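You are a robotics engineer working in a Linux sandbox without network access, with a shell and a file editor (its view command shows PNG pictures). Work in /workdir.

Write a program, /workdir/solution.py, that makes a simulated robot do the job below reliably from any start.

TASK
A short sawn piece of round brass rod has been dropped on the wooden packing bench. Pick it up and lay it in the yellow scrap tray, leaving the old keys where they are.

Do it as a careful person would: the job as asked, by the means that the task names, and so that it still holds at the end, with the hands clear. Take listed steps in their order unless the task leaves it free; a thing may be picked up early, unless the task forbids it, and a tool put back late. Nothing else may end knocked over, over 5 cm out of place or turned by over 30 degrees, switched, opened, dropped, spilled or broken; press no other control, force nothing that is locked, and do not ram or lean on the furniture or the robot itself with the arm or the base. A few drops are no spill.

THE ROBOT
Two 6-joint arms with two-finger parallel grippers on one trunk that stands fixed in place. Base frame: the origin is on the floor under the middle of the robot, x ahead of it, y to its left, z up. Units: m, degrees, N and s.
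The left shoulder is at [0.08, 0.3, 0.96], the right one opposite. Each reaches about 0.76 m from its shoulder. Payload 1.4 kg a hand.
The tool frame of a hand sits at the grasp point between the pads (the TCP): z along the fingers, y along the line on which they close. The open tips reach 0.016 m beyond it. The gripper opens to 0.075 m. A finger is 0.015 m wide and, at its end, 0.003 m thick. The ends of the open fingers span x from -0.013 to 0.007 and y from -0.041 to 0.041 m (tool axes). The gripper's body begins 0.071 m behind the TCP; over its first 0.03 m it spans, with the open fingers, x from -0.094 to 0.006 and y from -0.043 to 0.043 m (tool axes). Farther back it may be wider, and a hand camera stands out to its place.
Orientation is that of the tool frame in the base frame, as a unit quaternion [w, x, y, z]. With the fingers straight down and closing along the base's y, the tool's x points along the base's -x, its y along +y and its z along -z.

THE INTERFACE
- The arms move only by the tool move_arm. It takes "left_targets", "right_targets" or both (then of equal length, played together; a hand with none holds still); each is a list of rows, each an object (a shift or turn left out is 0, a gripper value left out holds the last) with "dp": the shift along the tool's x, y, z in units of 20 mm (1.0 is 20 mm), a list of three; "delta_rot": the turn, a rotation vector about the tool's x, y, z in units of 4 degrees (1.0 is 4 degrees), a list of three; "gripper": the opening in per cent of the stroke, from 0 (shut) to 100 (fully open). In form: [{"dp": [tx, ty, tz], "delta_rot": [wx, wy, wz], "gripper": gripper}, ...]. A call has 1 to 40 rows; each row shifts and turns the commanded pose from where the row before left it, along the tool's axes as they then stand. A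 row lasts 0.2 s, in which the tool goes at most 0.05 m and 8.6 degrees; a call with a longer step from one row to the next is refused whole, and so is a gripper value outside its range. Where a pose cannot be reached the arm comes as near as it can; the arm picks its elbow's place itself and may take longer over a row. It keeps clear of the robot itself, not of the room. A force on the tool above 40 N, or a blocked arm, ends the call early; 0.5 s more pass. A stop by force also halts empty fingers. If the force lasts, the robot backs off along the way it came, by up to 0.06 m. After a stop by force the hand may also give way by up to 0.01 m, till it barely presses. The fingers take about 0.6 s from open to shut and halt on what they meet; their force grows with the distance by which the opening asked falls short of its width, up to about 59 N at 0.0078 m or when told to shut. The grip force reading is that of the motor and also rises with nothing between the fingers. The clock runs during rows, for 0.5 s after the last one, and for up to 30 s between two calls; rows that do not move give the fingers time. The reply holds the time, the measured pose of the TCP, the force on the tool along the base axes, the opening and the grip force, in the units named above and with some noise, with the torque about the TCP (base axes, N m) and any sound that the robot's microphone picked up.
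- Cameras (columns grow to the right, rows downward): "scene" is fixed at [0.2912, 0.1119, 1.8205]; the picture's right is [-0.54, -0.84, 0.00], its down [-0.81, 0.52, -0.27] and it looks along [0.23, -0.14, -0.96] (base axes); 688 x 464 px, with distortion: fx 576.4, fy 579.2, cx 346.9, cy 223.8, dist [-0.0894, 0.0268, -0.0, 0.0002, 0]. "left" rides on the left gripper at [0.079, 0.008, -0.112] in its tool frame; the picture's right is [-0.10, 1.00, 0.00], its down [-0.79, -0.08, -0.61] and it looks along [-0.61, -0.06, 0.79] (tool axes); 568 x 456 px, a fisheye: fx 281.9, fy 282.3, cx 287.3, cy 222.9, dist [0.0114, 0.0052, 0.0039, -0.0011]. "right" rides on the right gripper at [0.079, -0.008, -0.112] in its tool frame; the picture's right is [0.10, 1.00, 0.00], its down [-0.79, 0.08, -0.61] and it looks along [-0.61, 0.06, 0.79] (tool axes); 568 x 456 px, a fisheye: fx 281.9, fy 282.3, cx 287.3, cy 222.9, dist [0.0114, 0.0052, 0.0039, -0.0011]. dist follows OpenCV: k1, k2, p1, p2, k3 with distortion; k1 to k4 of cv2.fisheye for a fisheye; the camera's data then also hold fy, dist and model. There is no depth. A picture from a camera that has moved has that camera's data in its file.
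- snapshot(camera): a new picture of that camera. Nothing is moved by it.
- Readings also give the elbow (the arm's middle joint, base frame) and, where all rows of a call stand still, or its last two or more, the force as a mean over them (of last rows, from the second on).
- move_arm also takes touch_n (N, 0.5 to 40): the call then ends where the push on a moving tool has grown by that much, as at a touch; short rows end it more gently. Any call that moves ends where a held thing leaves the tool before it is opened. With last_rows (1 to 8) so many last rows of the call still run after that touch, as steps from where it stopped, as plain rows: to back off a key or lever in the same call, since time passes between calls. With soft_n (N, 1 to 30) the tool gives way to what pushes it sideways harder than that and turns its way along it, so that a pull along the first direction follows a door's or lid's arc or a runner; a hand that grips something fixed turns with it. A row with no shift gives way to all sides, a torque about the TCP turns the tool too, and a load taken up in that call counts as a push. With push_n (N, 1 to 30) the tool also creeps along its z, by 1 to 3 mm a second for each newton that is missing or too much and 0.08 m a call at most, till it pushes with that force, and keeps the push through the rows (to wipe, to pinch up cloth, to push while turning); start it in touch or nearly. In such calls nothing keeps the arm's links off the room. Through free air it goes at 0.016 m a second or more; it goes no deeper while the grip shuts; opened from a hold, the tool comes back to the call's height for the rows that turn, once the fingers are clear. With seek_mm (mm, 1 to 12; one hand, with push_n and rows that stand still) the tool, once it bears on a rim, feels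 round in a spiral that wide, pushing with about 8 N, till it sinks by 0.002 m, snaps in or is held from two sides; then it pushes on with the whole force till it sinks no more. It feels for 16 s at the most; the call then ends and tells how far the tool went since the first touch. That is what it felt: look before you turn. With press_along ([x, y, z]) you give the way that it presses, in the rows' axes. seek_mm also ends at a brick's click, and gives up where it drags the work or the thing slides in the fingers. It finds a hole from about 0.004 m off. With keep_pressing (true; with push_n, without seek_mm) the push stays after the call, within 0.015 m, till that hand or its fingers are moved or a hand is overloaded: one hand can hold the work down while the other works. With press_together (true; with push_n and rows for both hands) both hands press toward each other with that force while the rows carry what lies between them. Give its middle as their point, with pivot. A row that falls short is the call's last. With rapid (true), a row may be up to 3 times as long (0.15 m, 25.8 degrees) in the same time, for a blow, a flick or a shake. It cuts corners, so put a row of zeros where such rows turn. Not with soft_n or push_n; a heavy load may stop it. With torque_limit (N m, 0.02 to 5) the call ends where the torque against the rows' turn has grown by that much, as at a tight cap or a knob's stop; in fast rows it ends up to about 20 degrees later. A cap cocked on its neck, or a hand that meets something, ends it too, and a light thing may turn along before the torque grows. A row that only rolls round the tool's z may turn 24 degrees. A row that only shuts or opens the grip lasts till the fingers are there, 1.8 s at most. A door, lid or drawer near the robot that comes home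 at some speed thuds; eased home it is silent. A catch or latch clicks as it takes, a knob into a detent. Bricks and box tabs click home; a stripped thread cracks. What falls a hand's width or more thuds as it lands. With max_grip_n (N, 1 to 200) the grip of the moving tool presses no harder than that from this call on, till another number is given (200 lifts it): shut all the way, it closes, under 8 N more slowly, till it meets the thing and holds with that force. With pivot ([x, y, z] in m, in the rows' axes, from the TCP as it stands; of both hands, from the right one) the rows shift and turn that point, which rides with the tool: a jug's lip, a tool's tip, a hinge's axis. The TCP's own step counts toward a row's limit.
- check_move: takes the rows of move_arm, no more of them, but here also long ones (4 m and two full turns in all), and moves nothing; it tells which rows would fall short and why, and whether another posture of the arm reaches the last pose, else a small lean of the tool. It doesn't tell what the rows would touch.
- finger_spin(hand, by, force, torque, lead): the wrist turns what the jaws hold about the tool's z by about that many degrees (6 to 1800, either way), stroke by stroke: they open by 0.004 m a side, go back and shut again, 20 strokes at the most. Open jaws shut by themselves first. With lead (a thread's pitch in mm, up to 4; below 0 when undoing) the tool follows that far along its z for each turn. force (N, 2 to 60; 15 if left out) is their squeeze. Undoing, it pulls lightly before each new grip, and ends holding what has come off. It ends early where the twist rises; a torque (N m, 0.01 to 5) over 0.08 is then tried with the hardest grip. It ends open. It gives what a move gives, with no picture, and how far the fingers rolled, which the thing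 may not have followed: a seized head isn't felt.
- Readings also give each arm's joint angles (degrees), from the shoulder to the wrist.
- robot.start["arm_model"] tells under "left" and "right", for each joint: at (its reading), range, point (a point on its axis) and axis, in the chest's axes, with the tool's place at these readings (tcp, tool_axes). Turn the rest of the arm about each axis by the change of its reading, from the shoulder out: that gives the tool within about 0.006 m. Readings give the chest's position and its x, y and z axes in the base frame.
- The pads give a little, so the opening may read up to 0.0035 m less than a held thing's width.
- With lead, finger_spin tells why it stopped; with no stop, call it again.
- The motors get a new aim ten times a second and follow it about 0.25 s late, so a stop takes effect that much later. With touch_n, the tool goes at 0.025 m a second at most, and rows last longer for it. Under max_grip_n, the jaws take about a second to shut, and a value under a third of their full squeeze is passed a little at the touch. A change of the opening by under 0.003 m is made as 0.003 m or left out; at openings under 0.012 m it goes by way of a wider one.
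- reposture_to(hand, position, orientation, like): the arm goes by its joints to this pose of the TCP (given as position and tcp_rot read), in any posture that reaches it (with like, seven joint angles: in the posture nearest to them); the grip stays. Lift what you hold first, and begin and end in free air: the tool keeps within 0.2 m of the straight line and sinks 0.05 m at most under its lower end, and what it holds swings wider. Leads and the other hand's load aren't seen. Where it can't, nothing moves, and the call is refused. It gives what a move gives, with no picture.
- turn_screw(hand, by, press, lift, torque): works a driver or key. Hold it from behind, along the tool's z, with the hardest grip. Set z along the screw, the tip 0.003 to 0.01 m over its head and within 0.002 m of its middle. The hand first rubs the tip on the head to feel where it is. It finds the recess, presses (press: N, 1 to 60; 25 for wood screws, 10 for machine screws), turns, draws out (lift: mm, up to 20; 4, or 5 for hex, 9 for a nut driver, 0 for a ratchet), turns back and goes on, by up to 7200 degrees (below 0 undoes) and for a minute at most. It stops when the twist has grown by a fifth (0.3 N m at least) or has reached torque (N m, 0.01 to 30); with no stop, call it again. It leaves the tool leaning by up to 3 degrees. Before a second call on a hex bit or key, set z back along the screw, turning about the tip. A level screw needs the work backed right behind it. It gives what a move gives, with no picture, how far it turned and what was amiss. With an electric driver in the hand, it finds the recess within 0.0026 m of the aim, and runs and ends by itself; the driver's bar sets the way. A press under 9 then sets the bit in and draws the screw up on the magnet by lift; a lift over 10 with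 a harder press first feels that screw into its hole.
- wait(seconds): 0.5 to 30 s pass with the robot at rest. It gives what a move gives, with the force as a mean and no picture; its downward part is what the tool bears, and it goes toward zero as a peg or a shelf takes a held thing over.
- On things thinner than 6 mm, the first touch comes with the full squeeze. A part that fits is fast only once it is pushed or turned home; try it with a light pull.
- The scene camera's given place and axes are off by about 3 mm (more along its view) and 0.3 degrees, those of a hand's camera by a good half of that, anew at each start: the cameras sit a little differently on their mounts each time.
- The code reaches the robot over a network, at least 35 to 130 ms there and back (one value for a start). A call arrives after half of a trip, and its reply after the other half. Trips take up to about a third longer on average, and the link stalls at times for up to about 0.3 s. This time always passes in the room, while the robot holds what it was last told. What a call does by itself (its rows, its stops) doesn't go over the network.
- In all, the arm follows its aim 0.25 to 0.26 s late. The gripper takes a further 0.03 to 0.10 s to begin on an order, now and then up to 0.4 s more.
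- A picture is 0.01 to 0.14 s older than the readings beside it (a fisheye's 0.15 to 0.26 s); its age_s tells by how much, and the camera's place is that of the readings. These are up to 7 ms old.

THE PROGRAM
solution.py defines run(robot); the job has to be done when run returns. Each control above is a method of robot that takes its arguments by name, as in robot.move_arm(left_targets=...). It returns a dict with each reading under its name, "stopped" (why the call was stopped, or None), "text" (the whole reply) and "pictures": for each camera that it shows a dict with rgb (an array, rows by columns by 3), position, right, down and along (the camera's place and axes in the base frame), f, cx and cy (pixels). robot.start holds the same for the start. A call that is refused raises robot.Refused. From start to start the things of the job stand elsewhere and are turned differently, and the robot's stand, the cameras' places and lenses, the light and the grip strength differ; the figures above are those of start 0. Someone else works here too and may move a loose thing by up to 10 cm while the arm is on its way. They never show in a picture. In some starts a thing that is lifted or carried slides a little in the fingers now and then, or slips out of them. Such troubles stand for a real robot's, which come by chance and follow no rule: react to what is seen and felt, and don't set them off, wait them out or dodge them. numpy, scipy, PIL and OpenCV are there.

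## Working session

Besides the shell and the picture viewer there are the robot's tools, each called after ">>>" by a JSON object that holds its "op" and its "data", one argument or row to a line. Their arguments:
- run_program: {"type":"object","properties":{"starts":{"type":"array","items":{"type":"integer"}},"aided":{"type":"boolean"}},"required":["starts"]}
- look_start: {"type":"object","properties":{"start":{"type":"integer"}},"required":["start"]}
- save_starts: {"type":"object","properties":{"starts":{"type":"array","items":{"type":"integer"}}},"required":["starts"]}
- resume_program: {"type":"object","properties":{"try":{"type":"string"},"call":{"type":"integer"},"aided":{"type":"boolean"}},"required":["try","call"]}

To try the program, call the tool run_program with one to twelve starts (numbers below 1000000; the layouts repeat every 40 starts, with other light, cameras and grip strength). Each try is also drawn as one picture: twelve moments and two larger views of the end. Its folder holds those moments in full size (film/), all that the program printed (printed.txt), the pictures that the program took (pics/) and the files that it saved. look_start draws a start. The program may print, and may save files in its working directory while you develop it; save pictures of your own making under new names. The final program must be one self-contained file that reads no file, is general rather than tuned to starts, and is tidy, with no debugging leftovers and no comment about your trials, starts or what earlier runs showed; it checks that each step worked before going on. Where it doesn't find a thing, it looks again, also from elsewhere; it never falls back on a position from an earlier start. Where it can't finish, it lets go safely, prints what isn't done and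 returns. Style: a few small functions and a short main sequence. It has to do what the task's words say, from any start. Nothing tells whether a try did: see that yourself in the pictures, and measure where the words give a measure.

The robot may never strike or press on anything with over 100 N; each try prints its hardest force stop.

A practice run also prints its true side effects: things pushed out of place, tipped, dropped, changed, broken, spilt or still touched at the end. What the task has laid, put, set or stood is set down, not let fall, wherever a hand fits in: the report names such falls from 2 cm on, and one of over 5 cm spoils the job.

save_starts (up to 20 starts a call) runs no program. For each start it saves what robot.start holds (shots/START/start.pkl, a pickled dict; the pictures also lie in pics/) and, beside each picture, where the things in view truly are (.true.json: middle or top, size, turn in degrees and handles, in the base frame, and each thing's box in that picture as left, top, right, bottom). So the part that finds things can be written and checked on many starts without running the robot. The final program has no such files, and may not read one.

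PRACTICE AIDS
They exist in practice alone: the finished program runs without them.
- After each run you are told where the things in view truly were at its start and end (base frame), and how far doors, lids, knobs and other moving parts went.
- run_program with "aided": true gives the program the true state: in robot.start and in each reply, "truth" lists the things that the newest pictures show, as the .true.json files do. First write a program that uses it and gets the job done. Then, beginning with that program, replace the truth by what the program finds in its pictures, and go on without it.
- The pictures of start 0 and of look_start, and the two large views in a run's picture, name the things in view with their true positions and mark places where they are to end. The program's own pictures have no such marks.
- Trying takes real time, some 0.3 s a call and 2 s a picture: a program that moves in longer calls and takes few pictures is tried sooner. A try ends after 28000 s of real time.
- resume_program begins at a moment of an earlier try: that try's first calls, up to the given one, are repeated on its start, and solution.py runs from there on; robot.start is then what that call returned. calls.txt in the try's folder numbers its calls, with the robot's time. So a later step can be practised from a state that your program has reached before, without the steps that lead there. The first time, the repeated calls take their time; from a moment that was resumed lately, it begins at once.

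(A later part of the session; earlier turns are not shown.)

View /workdir/pics/m0.png

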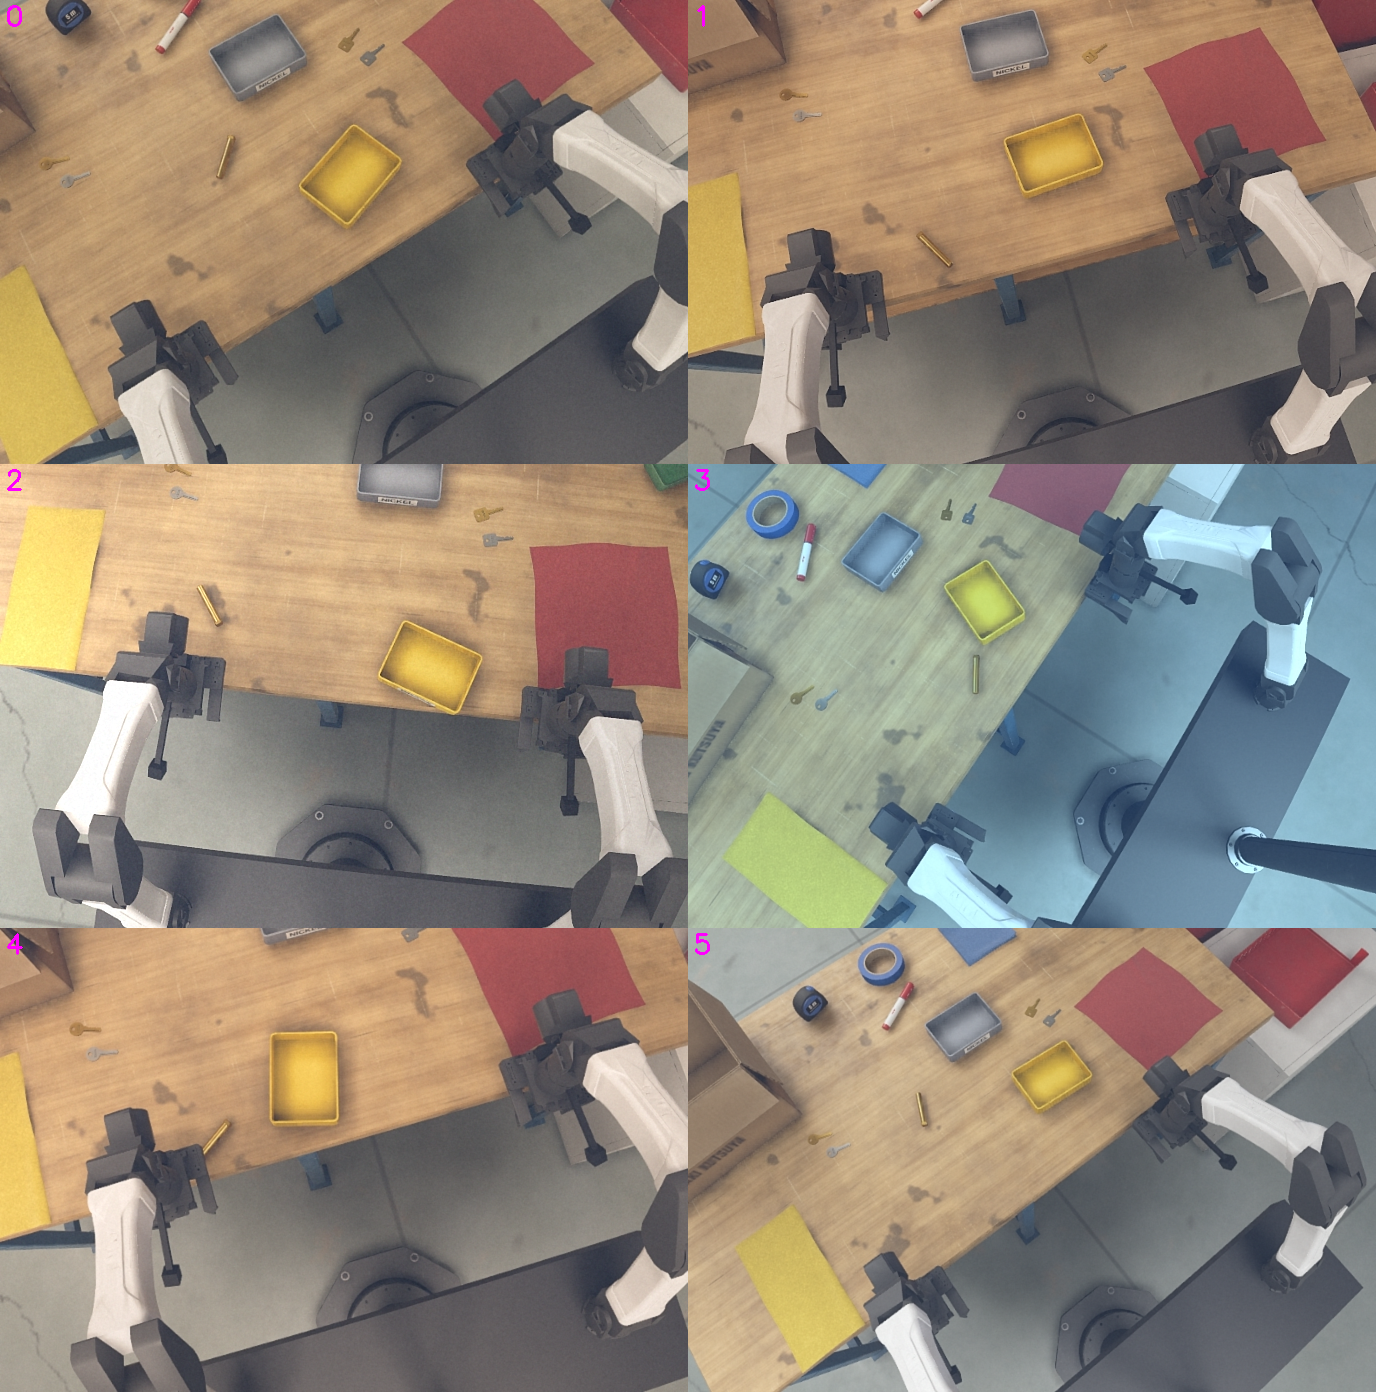

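View /workdir/pics/m1.png

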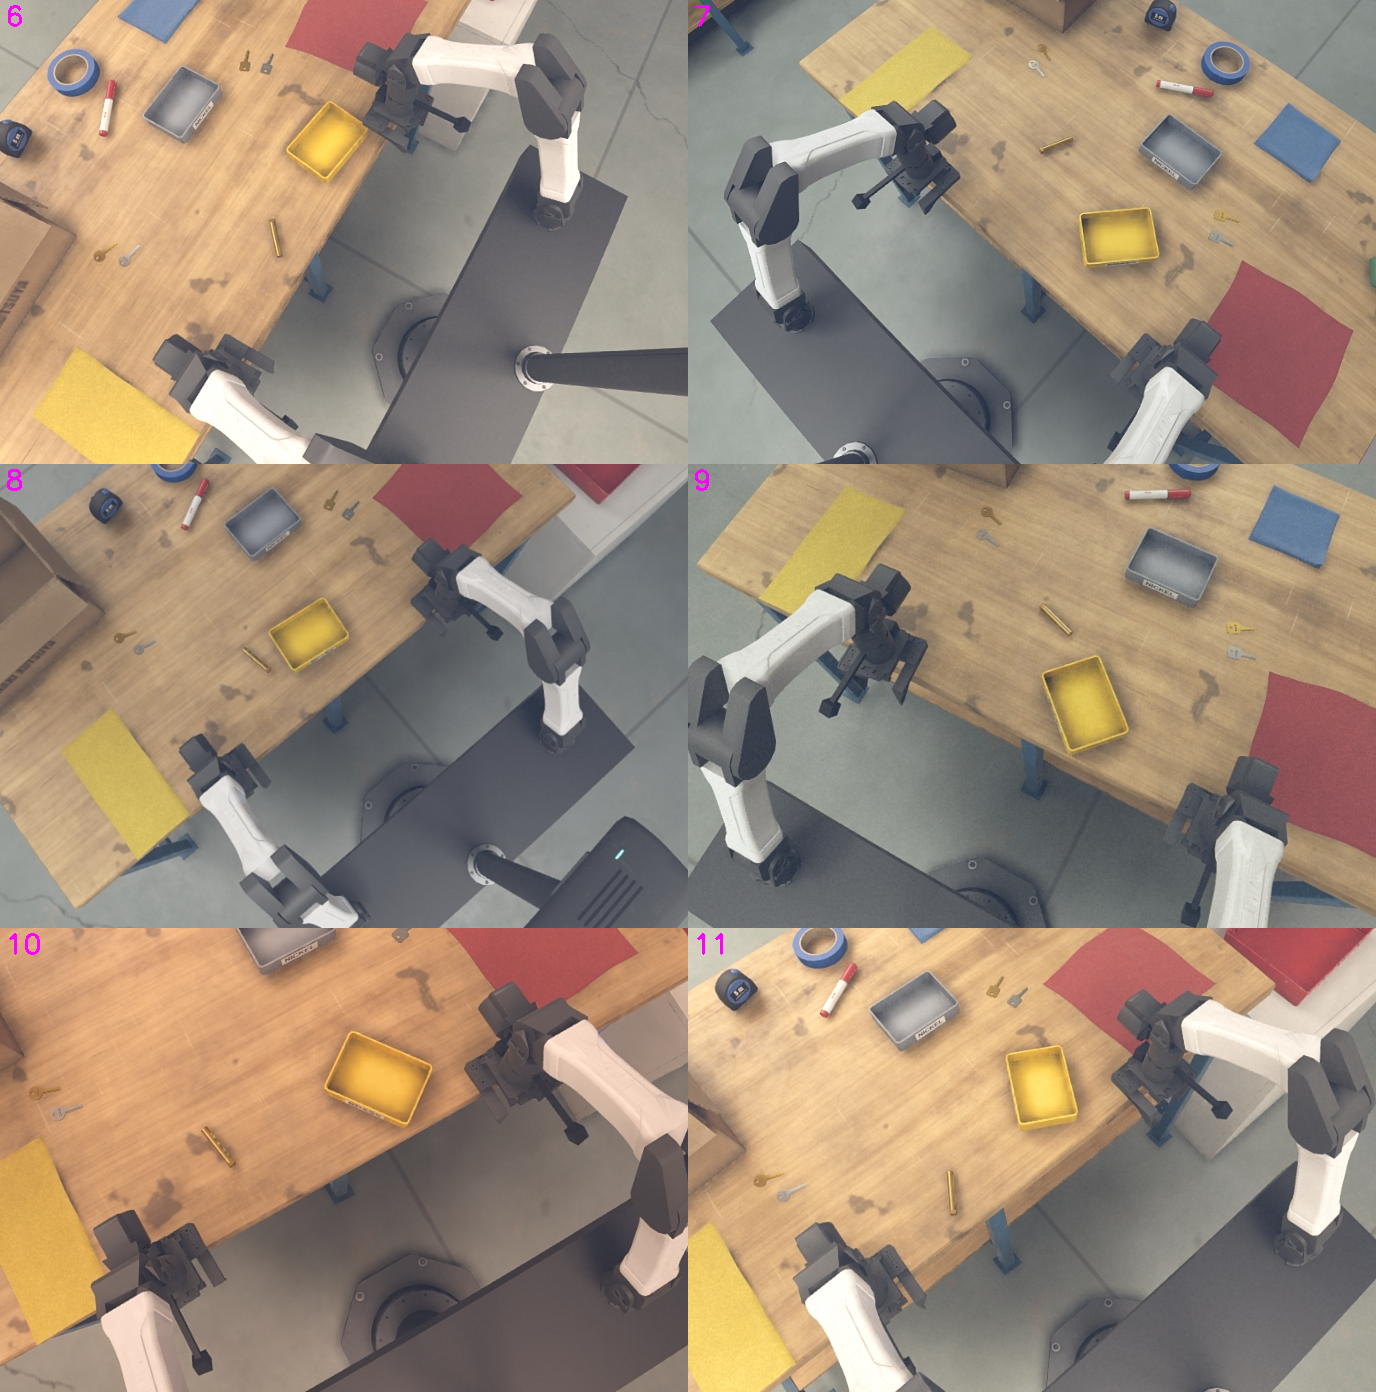

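View /workdir/pics/m2.png

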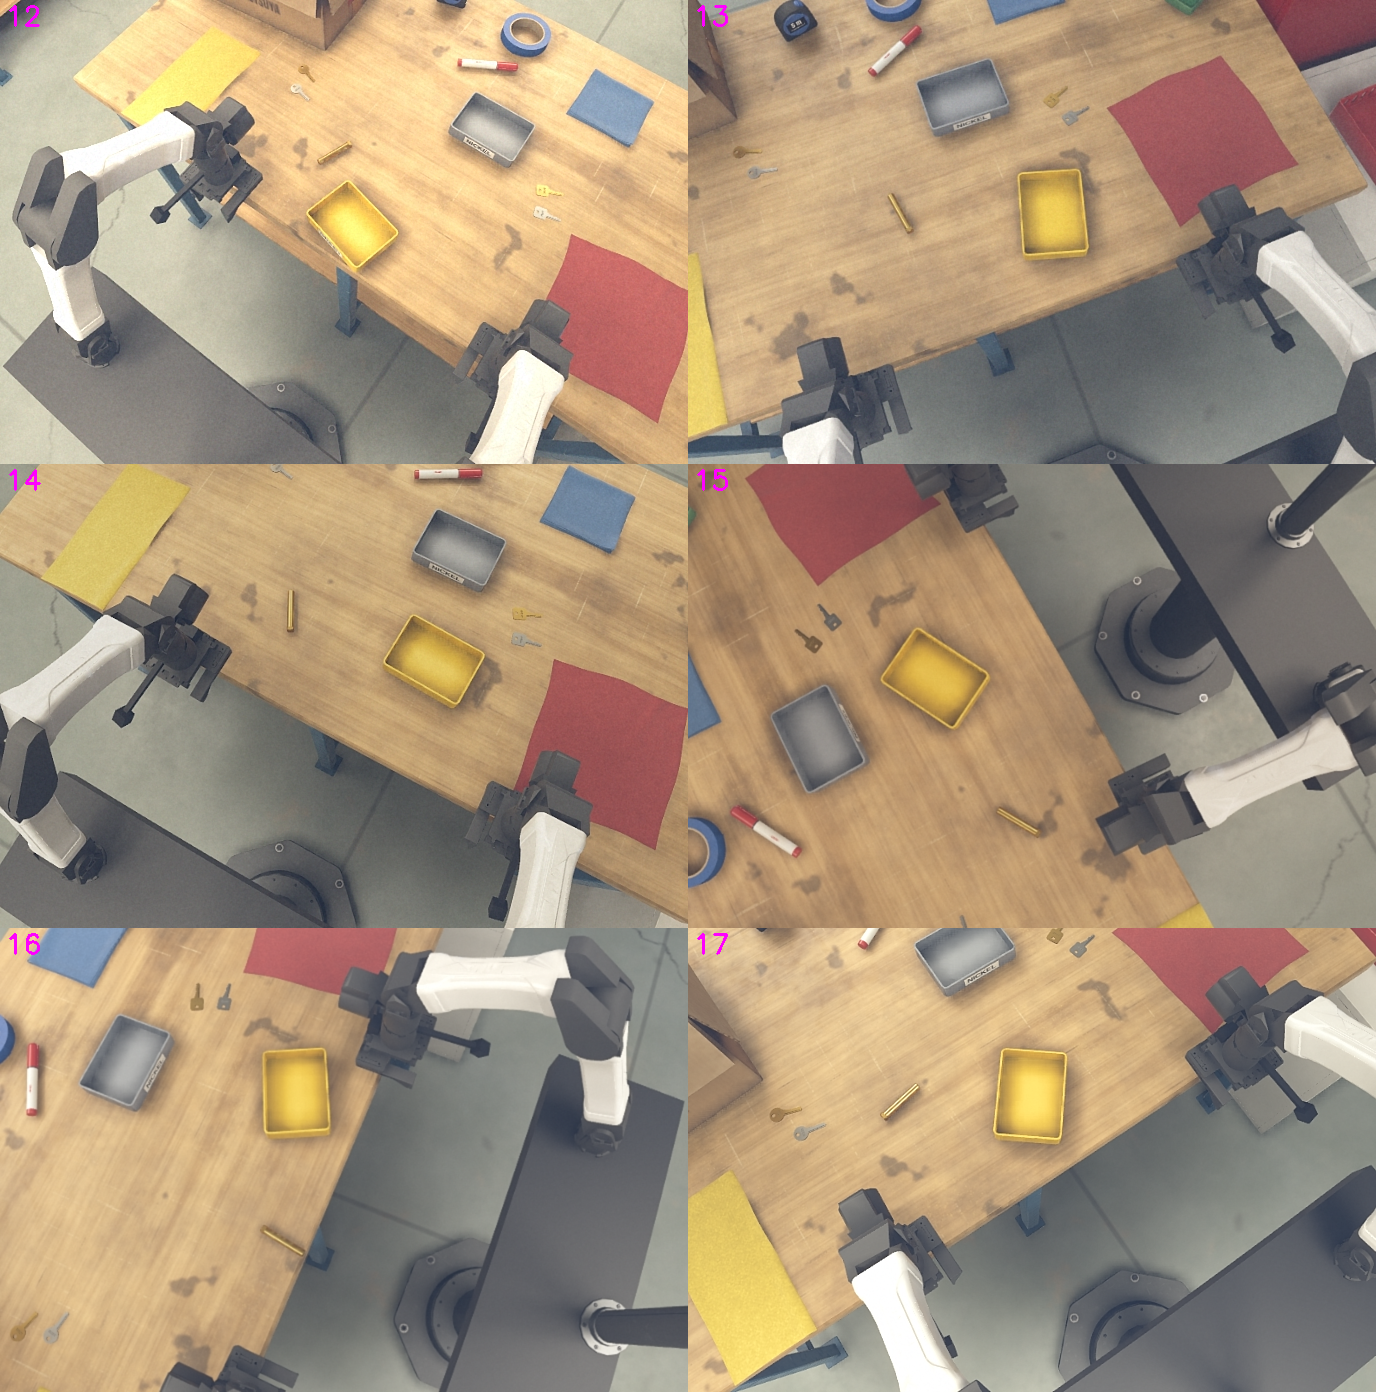

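>>> {"op": "save_starts", "data": {
  "starts": [20,21,22,23,24,25,26,27,28,29,30,31,32,33,34,35,36,37,38,39]
}}

```text
shots/20: start.pkl, pics/000_scene.true.json, pics/000_right.true.json, pics/000_left.true.json
shots/21: start.pkl, pics/000_scene.true.json, pics/000_right.true.json, pics/000_left.true.json
shots/22: start.pkl, pics/000_scene.true.json, pics/000_right.true.json, pics/000_left.true.json
shots/23: start.pkl, pics/000_scene.true.json, pics/000_right.true.json, pics/000_left.true.json
shots/24: start.pkl, pics/000_scene.true.json, pics/000_right.true.json, pics/000_left.true.json
shots/25: start.pkl, pics/000_scene.true.json, pics/000_right.true.json, pics/000_left.true.json
shots/26: start.pkl, pics/000_scene.true.json, pics/000_right.true.json, pics/000_left.true.json
shots/27: start.pkl, pics/000_scene.true.json, pics/000_right.true.json, pics/000_left.true.json
shots/28: start.pkl, pics/000_scene.true.json, pics/000_right.true.json, pics/000_left.true.json
shots/29: start.pkl, pics/000_scene.true.json, pics/000_right.true.json, pics/000_left.true.json
shots/30: start.pkl, pics/000_scene.true.json, pics/000_right.true.json, pics/000_left.true.json
shots/31: start.pkl, pics/000_scene.true.json, pics/000_right.true.json, pics/000_left.true.json
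shots/32: start.pkl, pics/000_scene.true.json, pics/000_right.true.json, pics/000_left.true.json
shots/33: start.pkl, pics/000_scene.true.json, pics/000_right.true.json, pics/000_left.true.json
shots/34: start.pkl, pics/000_scene.true.json, pics/000_right.true.json, pics/000_left.true.json
shots/35: start.pkl, pics/000_scene.true.json, pics/000_right.true.json, pics/000_left.true.json
shots/36: start.pkl, pics/000_scene.true.json, pics/000_right.true.json, pics/000_left.true.json
shots/37: start.pkl, pics/000_scene.true.json, pics/000_right.true.json, pics/000_left.true.json
shots/38: start.pkl, pics/000_scene.true.json, pics/000_right.true.json, pics/000_left.true.json
shots/39: start.pkl, pics/000_scene.true.json, pics/000_right.true.json, pics/000_left.true.json
```

```bash
cd /workdir; python3 -c "
import json,pickle,numpy as np,cv2
for i in range(40):
    t=json.load(open(f'shots/{i}/pics/000_scene.true.json'))['things']
    d=pickle.load(open(f'shots/{i}/start.pkl','rb'))
    r=[x for x in t if x['name']=='plug follower']; y=[x for x in t if x['name']=='brass scrap tray' and 'centre' in x][0]
    if not r: print(i,'norod');continue
    r=r[0]
    def rad(p,s): return np.hypot(p[0]-0.06,p[1]-s*0.3)-0.02
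    az=np.degrees(np.arctan2(r['centre'][1]-0.3,r['centre'][0]-0.06))
    print(i,r['centre'],r['size'],'yaw rel radial %4.0f'%((r['yaw']-az+90)%180-90),'rodL %.3f R %.3f'%(rad(r['centre'],1),rad(r['centre'],-1)),' tray',y['centre'],y['yaw'],'L %.3f R %.3f'%(rad(y['centre'],1),rad(y['centre'],-1)), d['chest position'])
"

```

```text
0 [0.733, 0.085, 0.886] [0.08, 0.013, 0.013] yaw rel radial  -27 rodL 0.687 R 0.755  tray [0.583, -0.079, 0.895] 109.0 L 0.626 R 0.548 [0.0001, 0.0, 0.9601]
1 [0.516, 0.151, 0.886] [0.08, 0.013, 0.013] yaw rel radial   49 rodL 0.460 R 0.621  tray [0.627, -0.089, 0.895] 96.0 L 0.668 R 0.585 [0.0, -0.0001, 0.96]
2 [0.59, 0.301, 0.886] [0.08, 0.013, 0.013] yaw rel radial   35 rodL 0.510 R 0.781  tray [0.519, -0.092, 0.895] -109.0 L 0.584 R 0.484 [-0.0001, 0.0001, 0.9599]
3 [0.592, 0.004, 0.886] [0.08, 0.013, 0.013] yaw rel radial  -28 rodL 0.589 R 0.593  tray [0.664, -0.133, 0.895] -23.0 L 0.723 R 0.607 [-0.0, 0.0001, 0.96]
4 [0.507, 0.232, 0.886] [0.08, 0.013, 0.013] yaw rel radial  -45 rodL 0.432 R 0.675  tray [0.562, 0.062, 0.895] 165.0 L 0.536 R 0.599 [-0.0, -0.0, 0.9601]
5 [0.81, 0.083, 0.886] [0.08, 0.013, 0.013] yaw rel radial   -7 rodL 0.761 R 0.822  tray [0.692, -0.193, 0.895] 87.0 L 0.782 R 0.621 [0.0, -0.0001, 0.9599]
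6 [0.529, 0.04, 0.886] [0.08, 0.013, 0.013] yaw rel radial  -17 rodL 0.516 R 0.559  tray [0.545, -0.192, 0.895] 83.0 L 0.671 R 0.477 [-0.0, -0.0001, 0.96]
7 [0.701, 0.157, 0.886] [0.08, 0.013, 0.013] yaw rel radial  -11 rodL 0.637 R 0.767  tray [0.62, -0.082, 0.895] -42.0 L 0.658 R 0.581 [-0.0, 0.0, 0.96]
8 [0.625, 0.103, 0.886] [0.08, 0.013, 0.013] yaw rel radial   29 rodL 0.578 R 0.674  tray [0.591, -0.023, 0.895] -97.0 L 0.602 R 0.579 [-0.0, 0.0002, 0.9599]
9 [0.67, 0.088, 0.886] [0.08, 0.013, 0.013] yaw rel radial   89 rodL 0.626 R 0.703  tray [0.543, -0.031, 0.895] -134.0 L 0.566 R 0.533 [-0.0001, 0.0002, 0.96]
10 [0.586, 0.167, 0.886] [0.08, 0.013, 0.013] yaw rel radial   24 rodL 0.523 R 0.683  tray [0.554, -0.116, 0.895] -144.0 L 0.626 R 0.507 [-0.0001, -0.0001, 0.96]
11 [0.518, 0.107, 0.886] [0.08, 0.013, 0.013] yaw rel radial   -9 rodL 0.477 R 0.593  tray [0.574, -0.144, 0.895] 152.0 L 0.659 R 0.517 [-0.0001, 0.0, 0.96]
12 [0.635, 0.178, 0.886] [0.08, 0.013, 0.013] yaw rel radial   -8 rodL 0.568 R 0.728  tray [0.521, 0.054, 0.895] -104.0 L 0.503 R 0.561 [0.0, -0.0002, 0.96]
13 [0.743, 0.163, 0.886] [0.08, 0.013, 0.013] yaw rel radial   22 rodL 0.677 R 0.805  tray [0.646, -0.083, 0.895] -16.0 L 0.680 R 0.605 [0.0001, 0.0, 0.96]
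14 [0.614, 0.21, 0.886] [0.08, 0.013, 0.013] yaw rel radial   38 rodL 0.541 R 0.733  tray [0.648, -0.063, 0.895] 87.0 L 0.671 R 0.614 [0.0, -0.0001, 0.9601]
15 [0.645, 0.218, 0.886] [0.08, 0.013, 0.013] yaw rel radial  -51 rodL 0.571 R 0.761  tray [0.653, -0.055, 0.895] -62.0 L 0.671 R 0.622 [-0.0001, -0.0001, 0.9599]
16 [0.49, 0.07, 0.886] [0.08, 0.013, 0.013] yaw rel radial   19 rodL 0.468 R 0.547  tray [0.569, -0.168, 0.895] 116.0 L 0.671 R 0.506 [0.0001, -0.0, 0.9599]
17 [0.693, 0.179, 0.886] [0.08, 0.013, 0.013] yaw rel radial  -68 rodL 0.624 R 0.774  tray [0.578, -0.006, 0.895] -38.0 L 0.582 R 0.576 [-0.0, -0.0, 0.9601]
18 [0.654, 0.113, 0.886] [0.08, 0.013, 0.013] yaw rel radial   38 rodL 0.603 R 0.703  tray [0.651, -0.093, 0.895] 116.0 L 0.690 R 0.606 [-0.0, 0.0, 0.9601]
19 [0.518, 0.089, 0.886] [0.08, 0.013, 0.013] yaw rel radial  -63 rodL 0.484 R 0.581  tray [0.644, -0.008, 0.895] -145.0 L 0.640 R 0.633 [0.0, 0.0001, 0.9598]
20 [0.486, 0.156, 0.886] [0.08, 0.013, 0.013] yaw rel radial   71 rodL 0.430 R 0.604  tray [0.521, 0.011, 0.895] -119.0 L 0.524 R 0.536 [0.0, -0.0001, 0.96]
21 [0.469, 0.593, 0.886] [0.08, 0.013, 0.013] yaw rel radial   47 rodL 0.483 R 0.962  tray [0.431, 0.337, 0.895] -75.0 L 0.353 R 0.717 [0.0002, 0.0001, 0.9601]
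22 [0.494, 0.076, 0.886] [0.08, 0.013, 0.013] yaw rel radial  -42 rodL 0.468 R 0.554  tray [0.567, -0.063, 0.895] 78.0 L 0.604 R 0.540 [-0.0001, 0.0001, 0.96]
23 [0.645, 0.305, 0.886] [0.08, 0.013, 0.013] yaw rel radial  -81 rodL 0.565 R 0.822  tray [0.569, 0.014, 0.895] -120.0 L 0.564 R 0.578 [-0.0001, 0.0, 0.96]
24 [0.586, 0.24, 0.886] [0.08, 0.013, 0.013] yaw rel radial  -56 rodL 0.509 R 0.734  tray [0.636, -0.063, 0.895] 23.0 L 0.661 R 0.603 [0.0002, 0.0, 0.9601]
25 [0.633, 0.135, 0.886] [0.08, 0.013, 0.013] yaw rel radial   -5 rodL 0.576 R 0.699  tray [0.568, -0.082, 0.895] 48.0 L 0.616 R 0.533 [-0.0001, 0.0, 0.9598]
26 [0.508, 0.261, 0.886] [0.08, 0.013, 0.013] yaw rel radial   32 rodL 0.430 R 0.698  tray [0.585, -0.075, 0.895] 62.0 L 0.625 R 0.551 [-0.0, -0.0001, 0.9599]
27 [0.669, -0.015, 0.886] [0.08, 0.013, 0.013] yaw rel radial   71 rodL 0.666 R 0.652  tray [0.546, -0.133, 0.895] 92.0 L 0.631 R 0.494 [0.0, -0.0001, 0.96]
28 [0.68, 0.213, 0.886] [0.08, 0.013, 0.013] yaw rel radial  -24 rodL 0.606 R 0.785  tray [0.655, 0.041, 0.895] -53.0 L 0.629 R 0.666 [0.0, -0.0002, 0.96]
29 [0.69, 0.045, 0.886] [0.08, 0.013, 0.013] yaw rel radial   54 rodL 0.660 R 0.698  tray [0.589, -0.117, 0.895] -162.0 L 0.654 R 0.540 [-0.0001, -0.0001, 0.9599]
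30 [0.688, 0.126, 0.886] [0.08, 0.013, 0.013] yaw rel radial   34 rodL 0.632 R 0.739  tray [0.546, -0.12, 0.895] -154.0 L 0.622 R 0.498 [-0.0, -0.0001, 0.9601]
31 [0.646, 0.083, 0.886] [0.08, 0.013, 0.013] yaw rel radial  -85 rodL 0.605 R 0.680  tray [0.621, -0.147, 0.895] 74.0 L 0.697 R 0.561 [-0.0001, -0.0001, 0.96]
32 [0.51, 0.185, 0.886] [0.08, 0.013, 0.013] yaw rel radial  -37 rodL 0.444 R 0.642  tray [0.572, 0.011, 0.895] 21.0 L 0.568 R 0.579 [0.0, -0.0001, 0.96]
33 [0.68, 0.186, 0.886] [0.08, 0.013, 0.013] yaw rel radial   14 rodL 0.610 R 0.768  tray [0.568, -0.058, 0.895] 40.0 L 0.601 R 0.543 [0.0002, 0.0001, 0.9601]
34 [0.571, 0.271, 0.886] [0.08, 0.013, 0.013] yaw rel radial  -49 rodL 0.492 R 0.746  tray [0.587, 0.035, 0.895] 145.0 L 0.570 R 0.604 [0.0001, 0.0, 0.96]
35 [0.543, 0.111, 0.886] [0.08, 0.013, 0.013] yaw rel radial    6 rodL 0.499 R 0.614  tray [0.63, -0.096, 0.895] 133.0 L 0.674 R 0.585 [0.0002, 0.0001, 0.96]
36 [0.6, 0.134, 0.886] [0.08, 0.013, 0.013] yaw rel radial   64 rodL 0.545 R 0.673  tray [0.675, -0.068, 0.895] -99.0 L 0.697 R 0.637 [0.0001, -0.0002, 0.96]
37 [0.631, 0.102, 0.886] [0.08, 0.013, 0.013] yaw rel radial   73 rodL 0.584 R 0.678  tray [0.711, -0.111, 0.895] -164.0 L 0.750 R 0.658 [-0.0, 0.0, 0.96]
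38 [0.634, 0.027, 0.886] [0.08, 0.013, 0.013] yaw rel radial   58 rodL 0.616 R 0.641  tray [0.645, -0.137, 0.895] -149.0 L 0.710 R 0.587 [-0.0001, 0.0003, 0.96]
39 [0.665, 0.056, 0.886] [0.08, 0.013, 0.013] yaw rel radial   72 rodL 0.632 R 0.682  tray [0.571, -0.096, 0.895] 55.0 L 0.626 R 0.530 [-0.0001, -0.0001, 0.9599]
```

```bash
cd /workdir; python3 -c "
import json,pickle,numpy as np,cv2
ims=[]
for i in range(18,40):
    d=pickle.load(open(f'shots/{i}/start.pkl','rb'))
    s=d['pictures']['scene']
    im=s['rgb'].copy(); cv2.putText(im,str(i),(5,25),0,0.9,(255,0,255),2)
    ims.append(cv2.resize(im,(516,348),interpolation=cv2.INTER_AREA))
for k in range(0,22,12):
    a=ims[k:k+12]
    while len(a)<12:a.append(a[0]*0)
    cv2.imwrite(f'pics/n{k//12}.png',np.vstack([np.hstack(a[j:j+3]) for j in (0,3,6,9)])[:,:,::-1])
"

```

```text
(no output)
```

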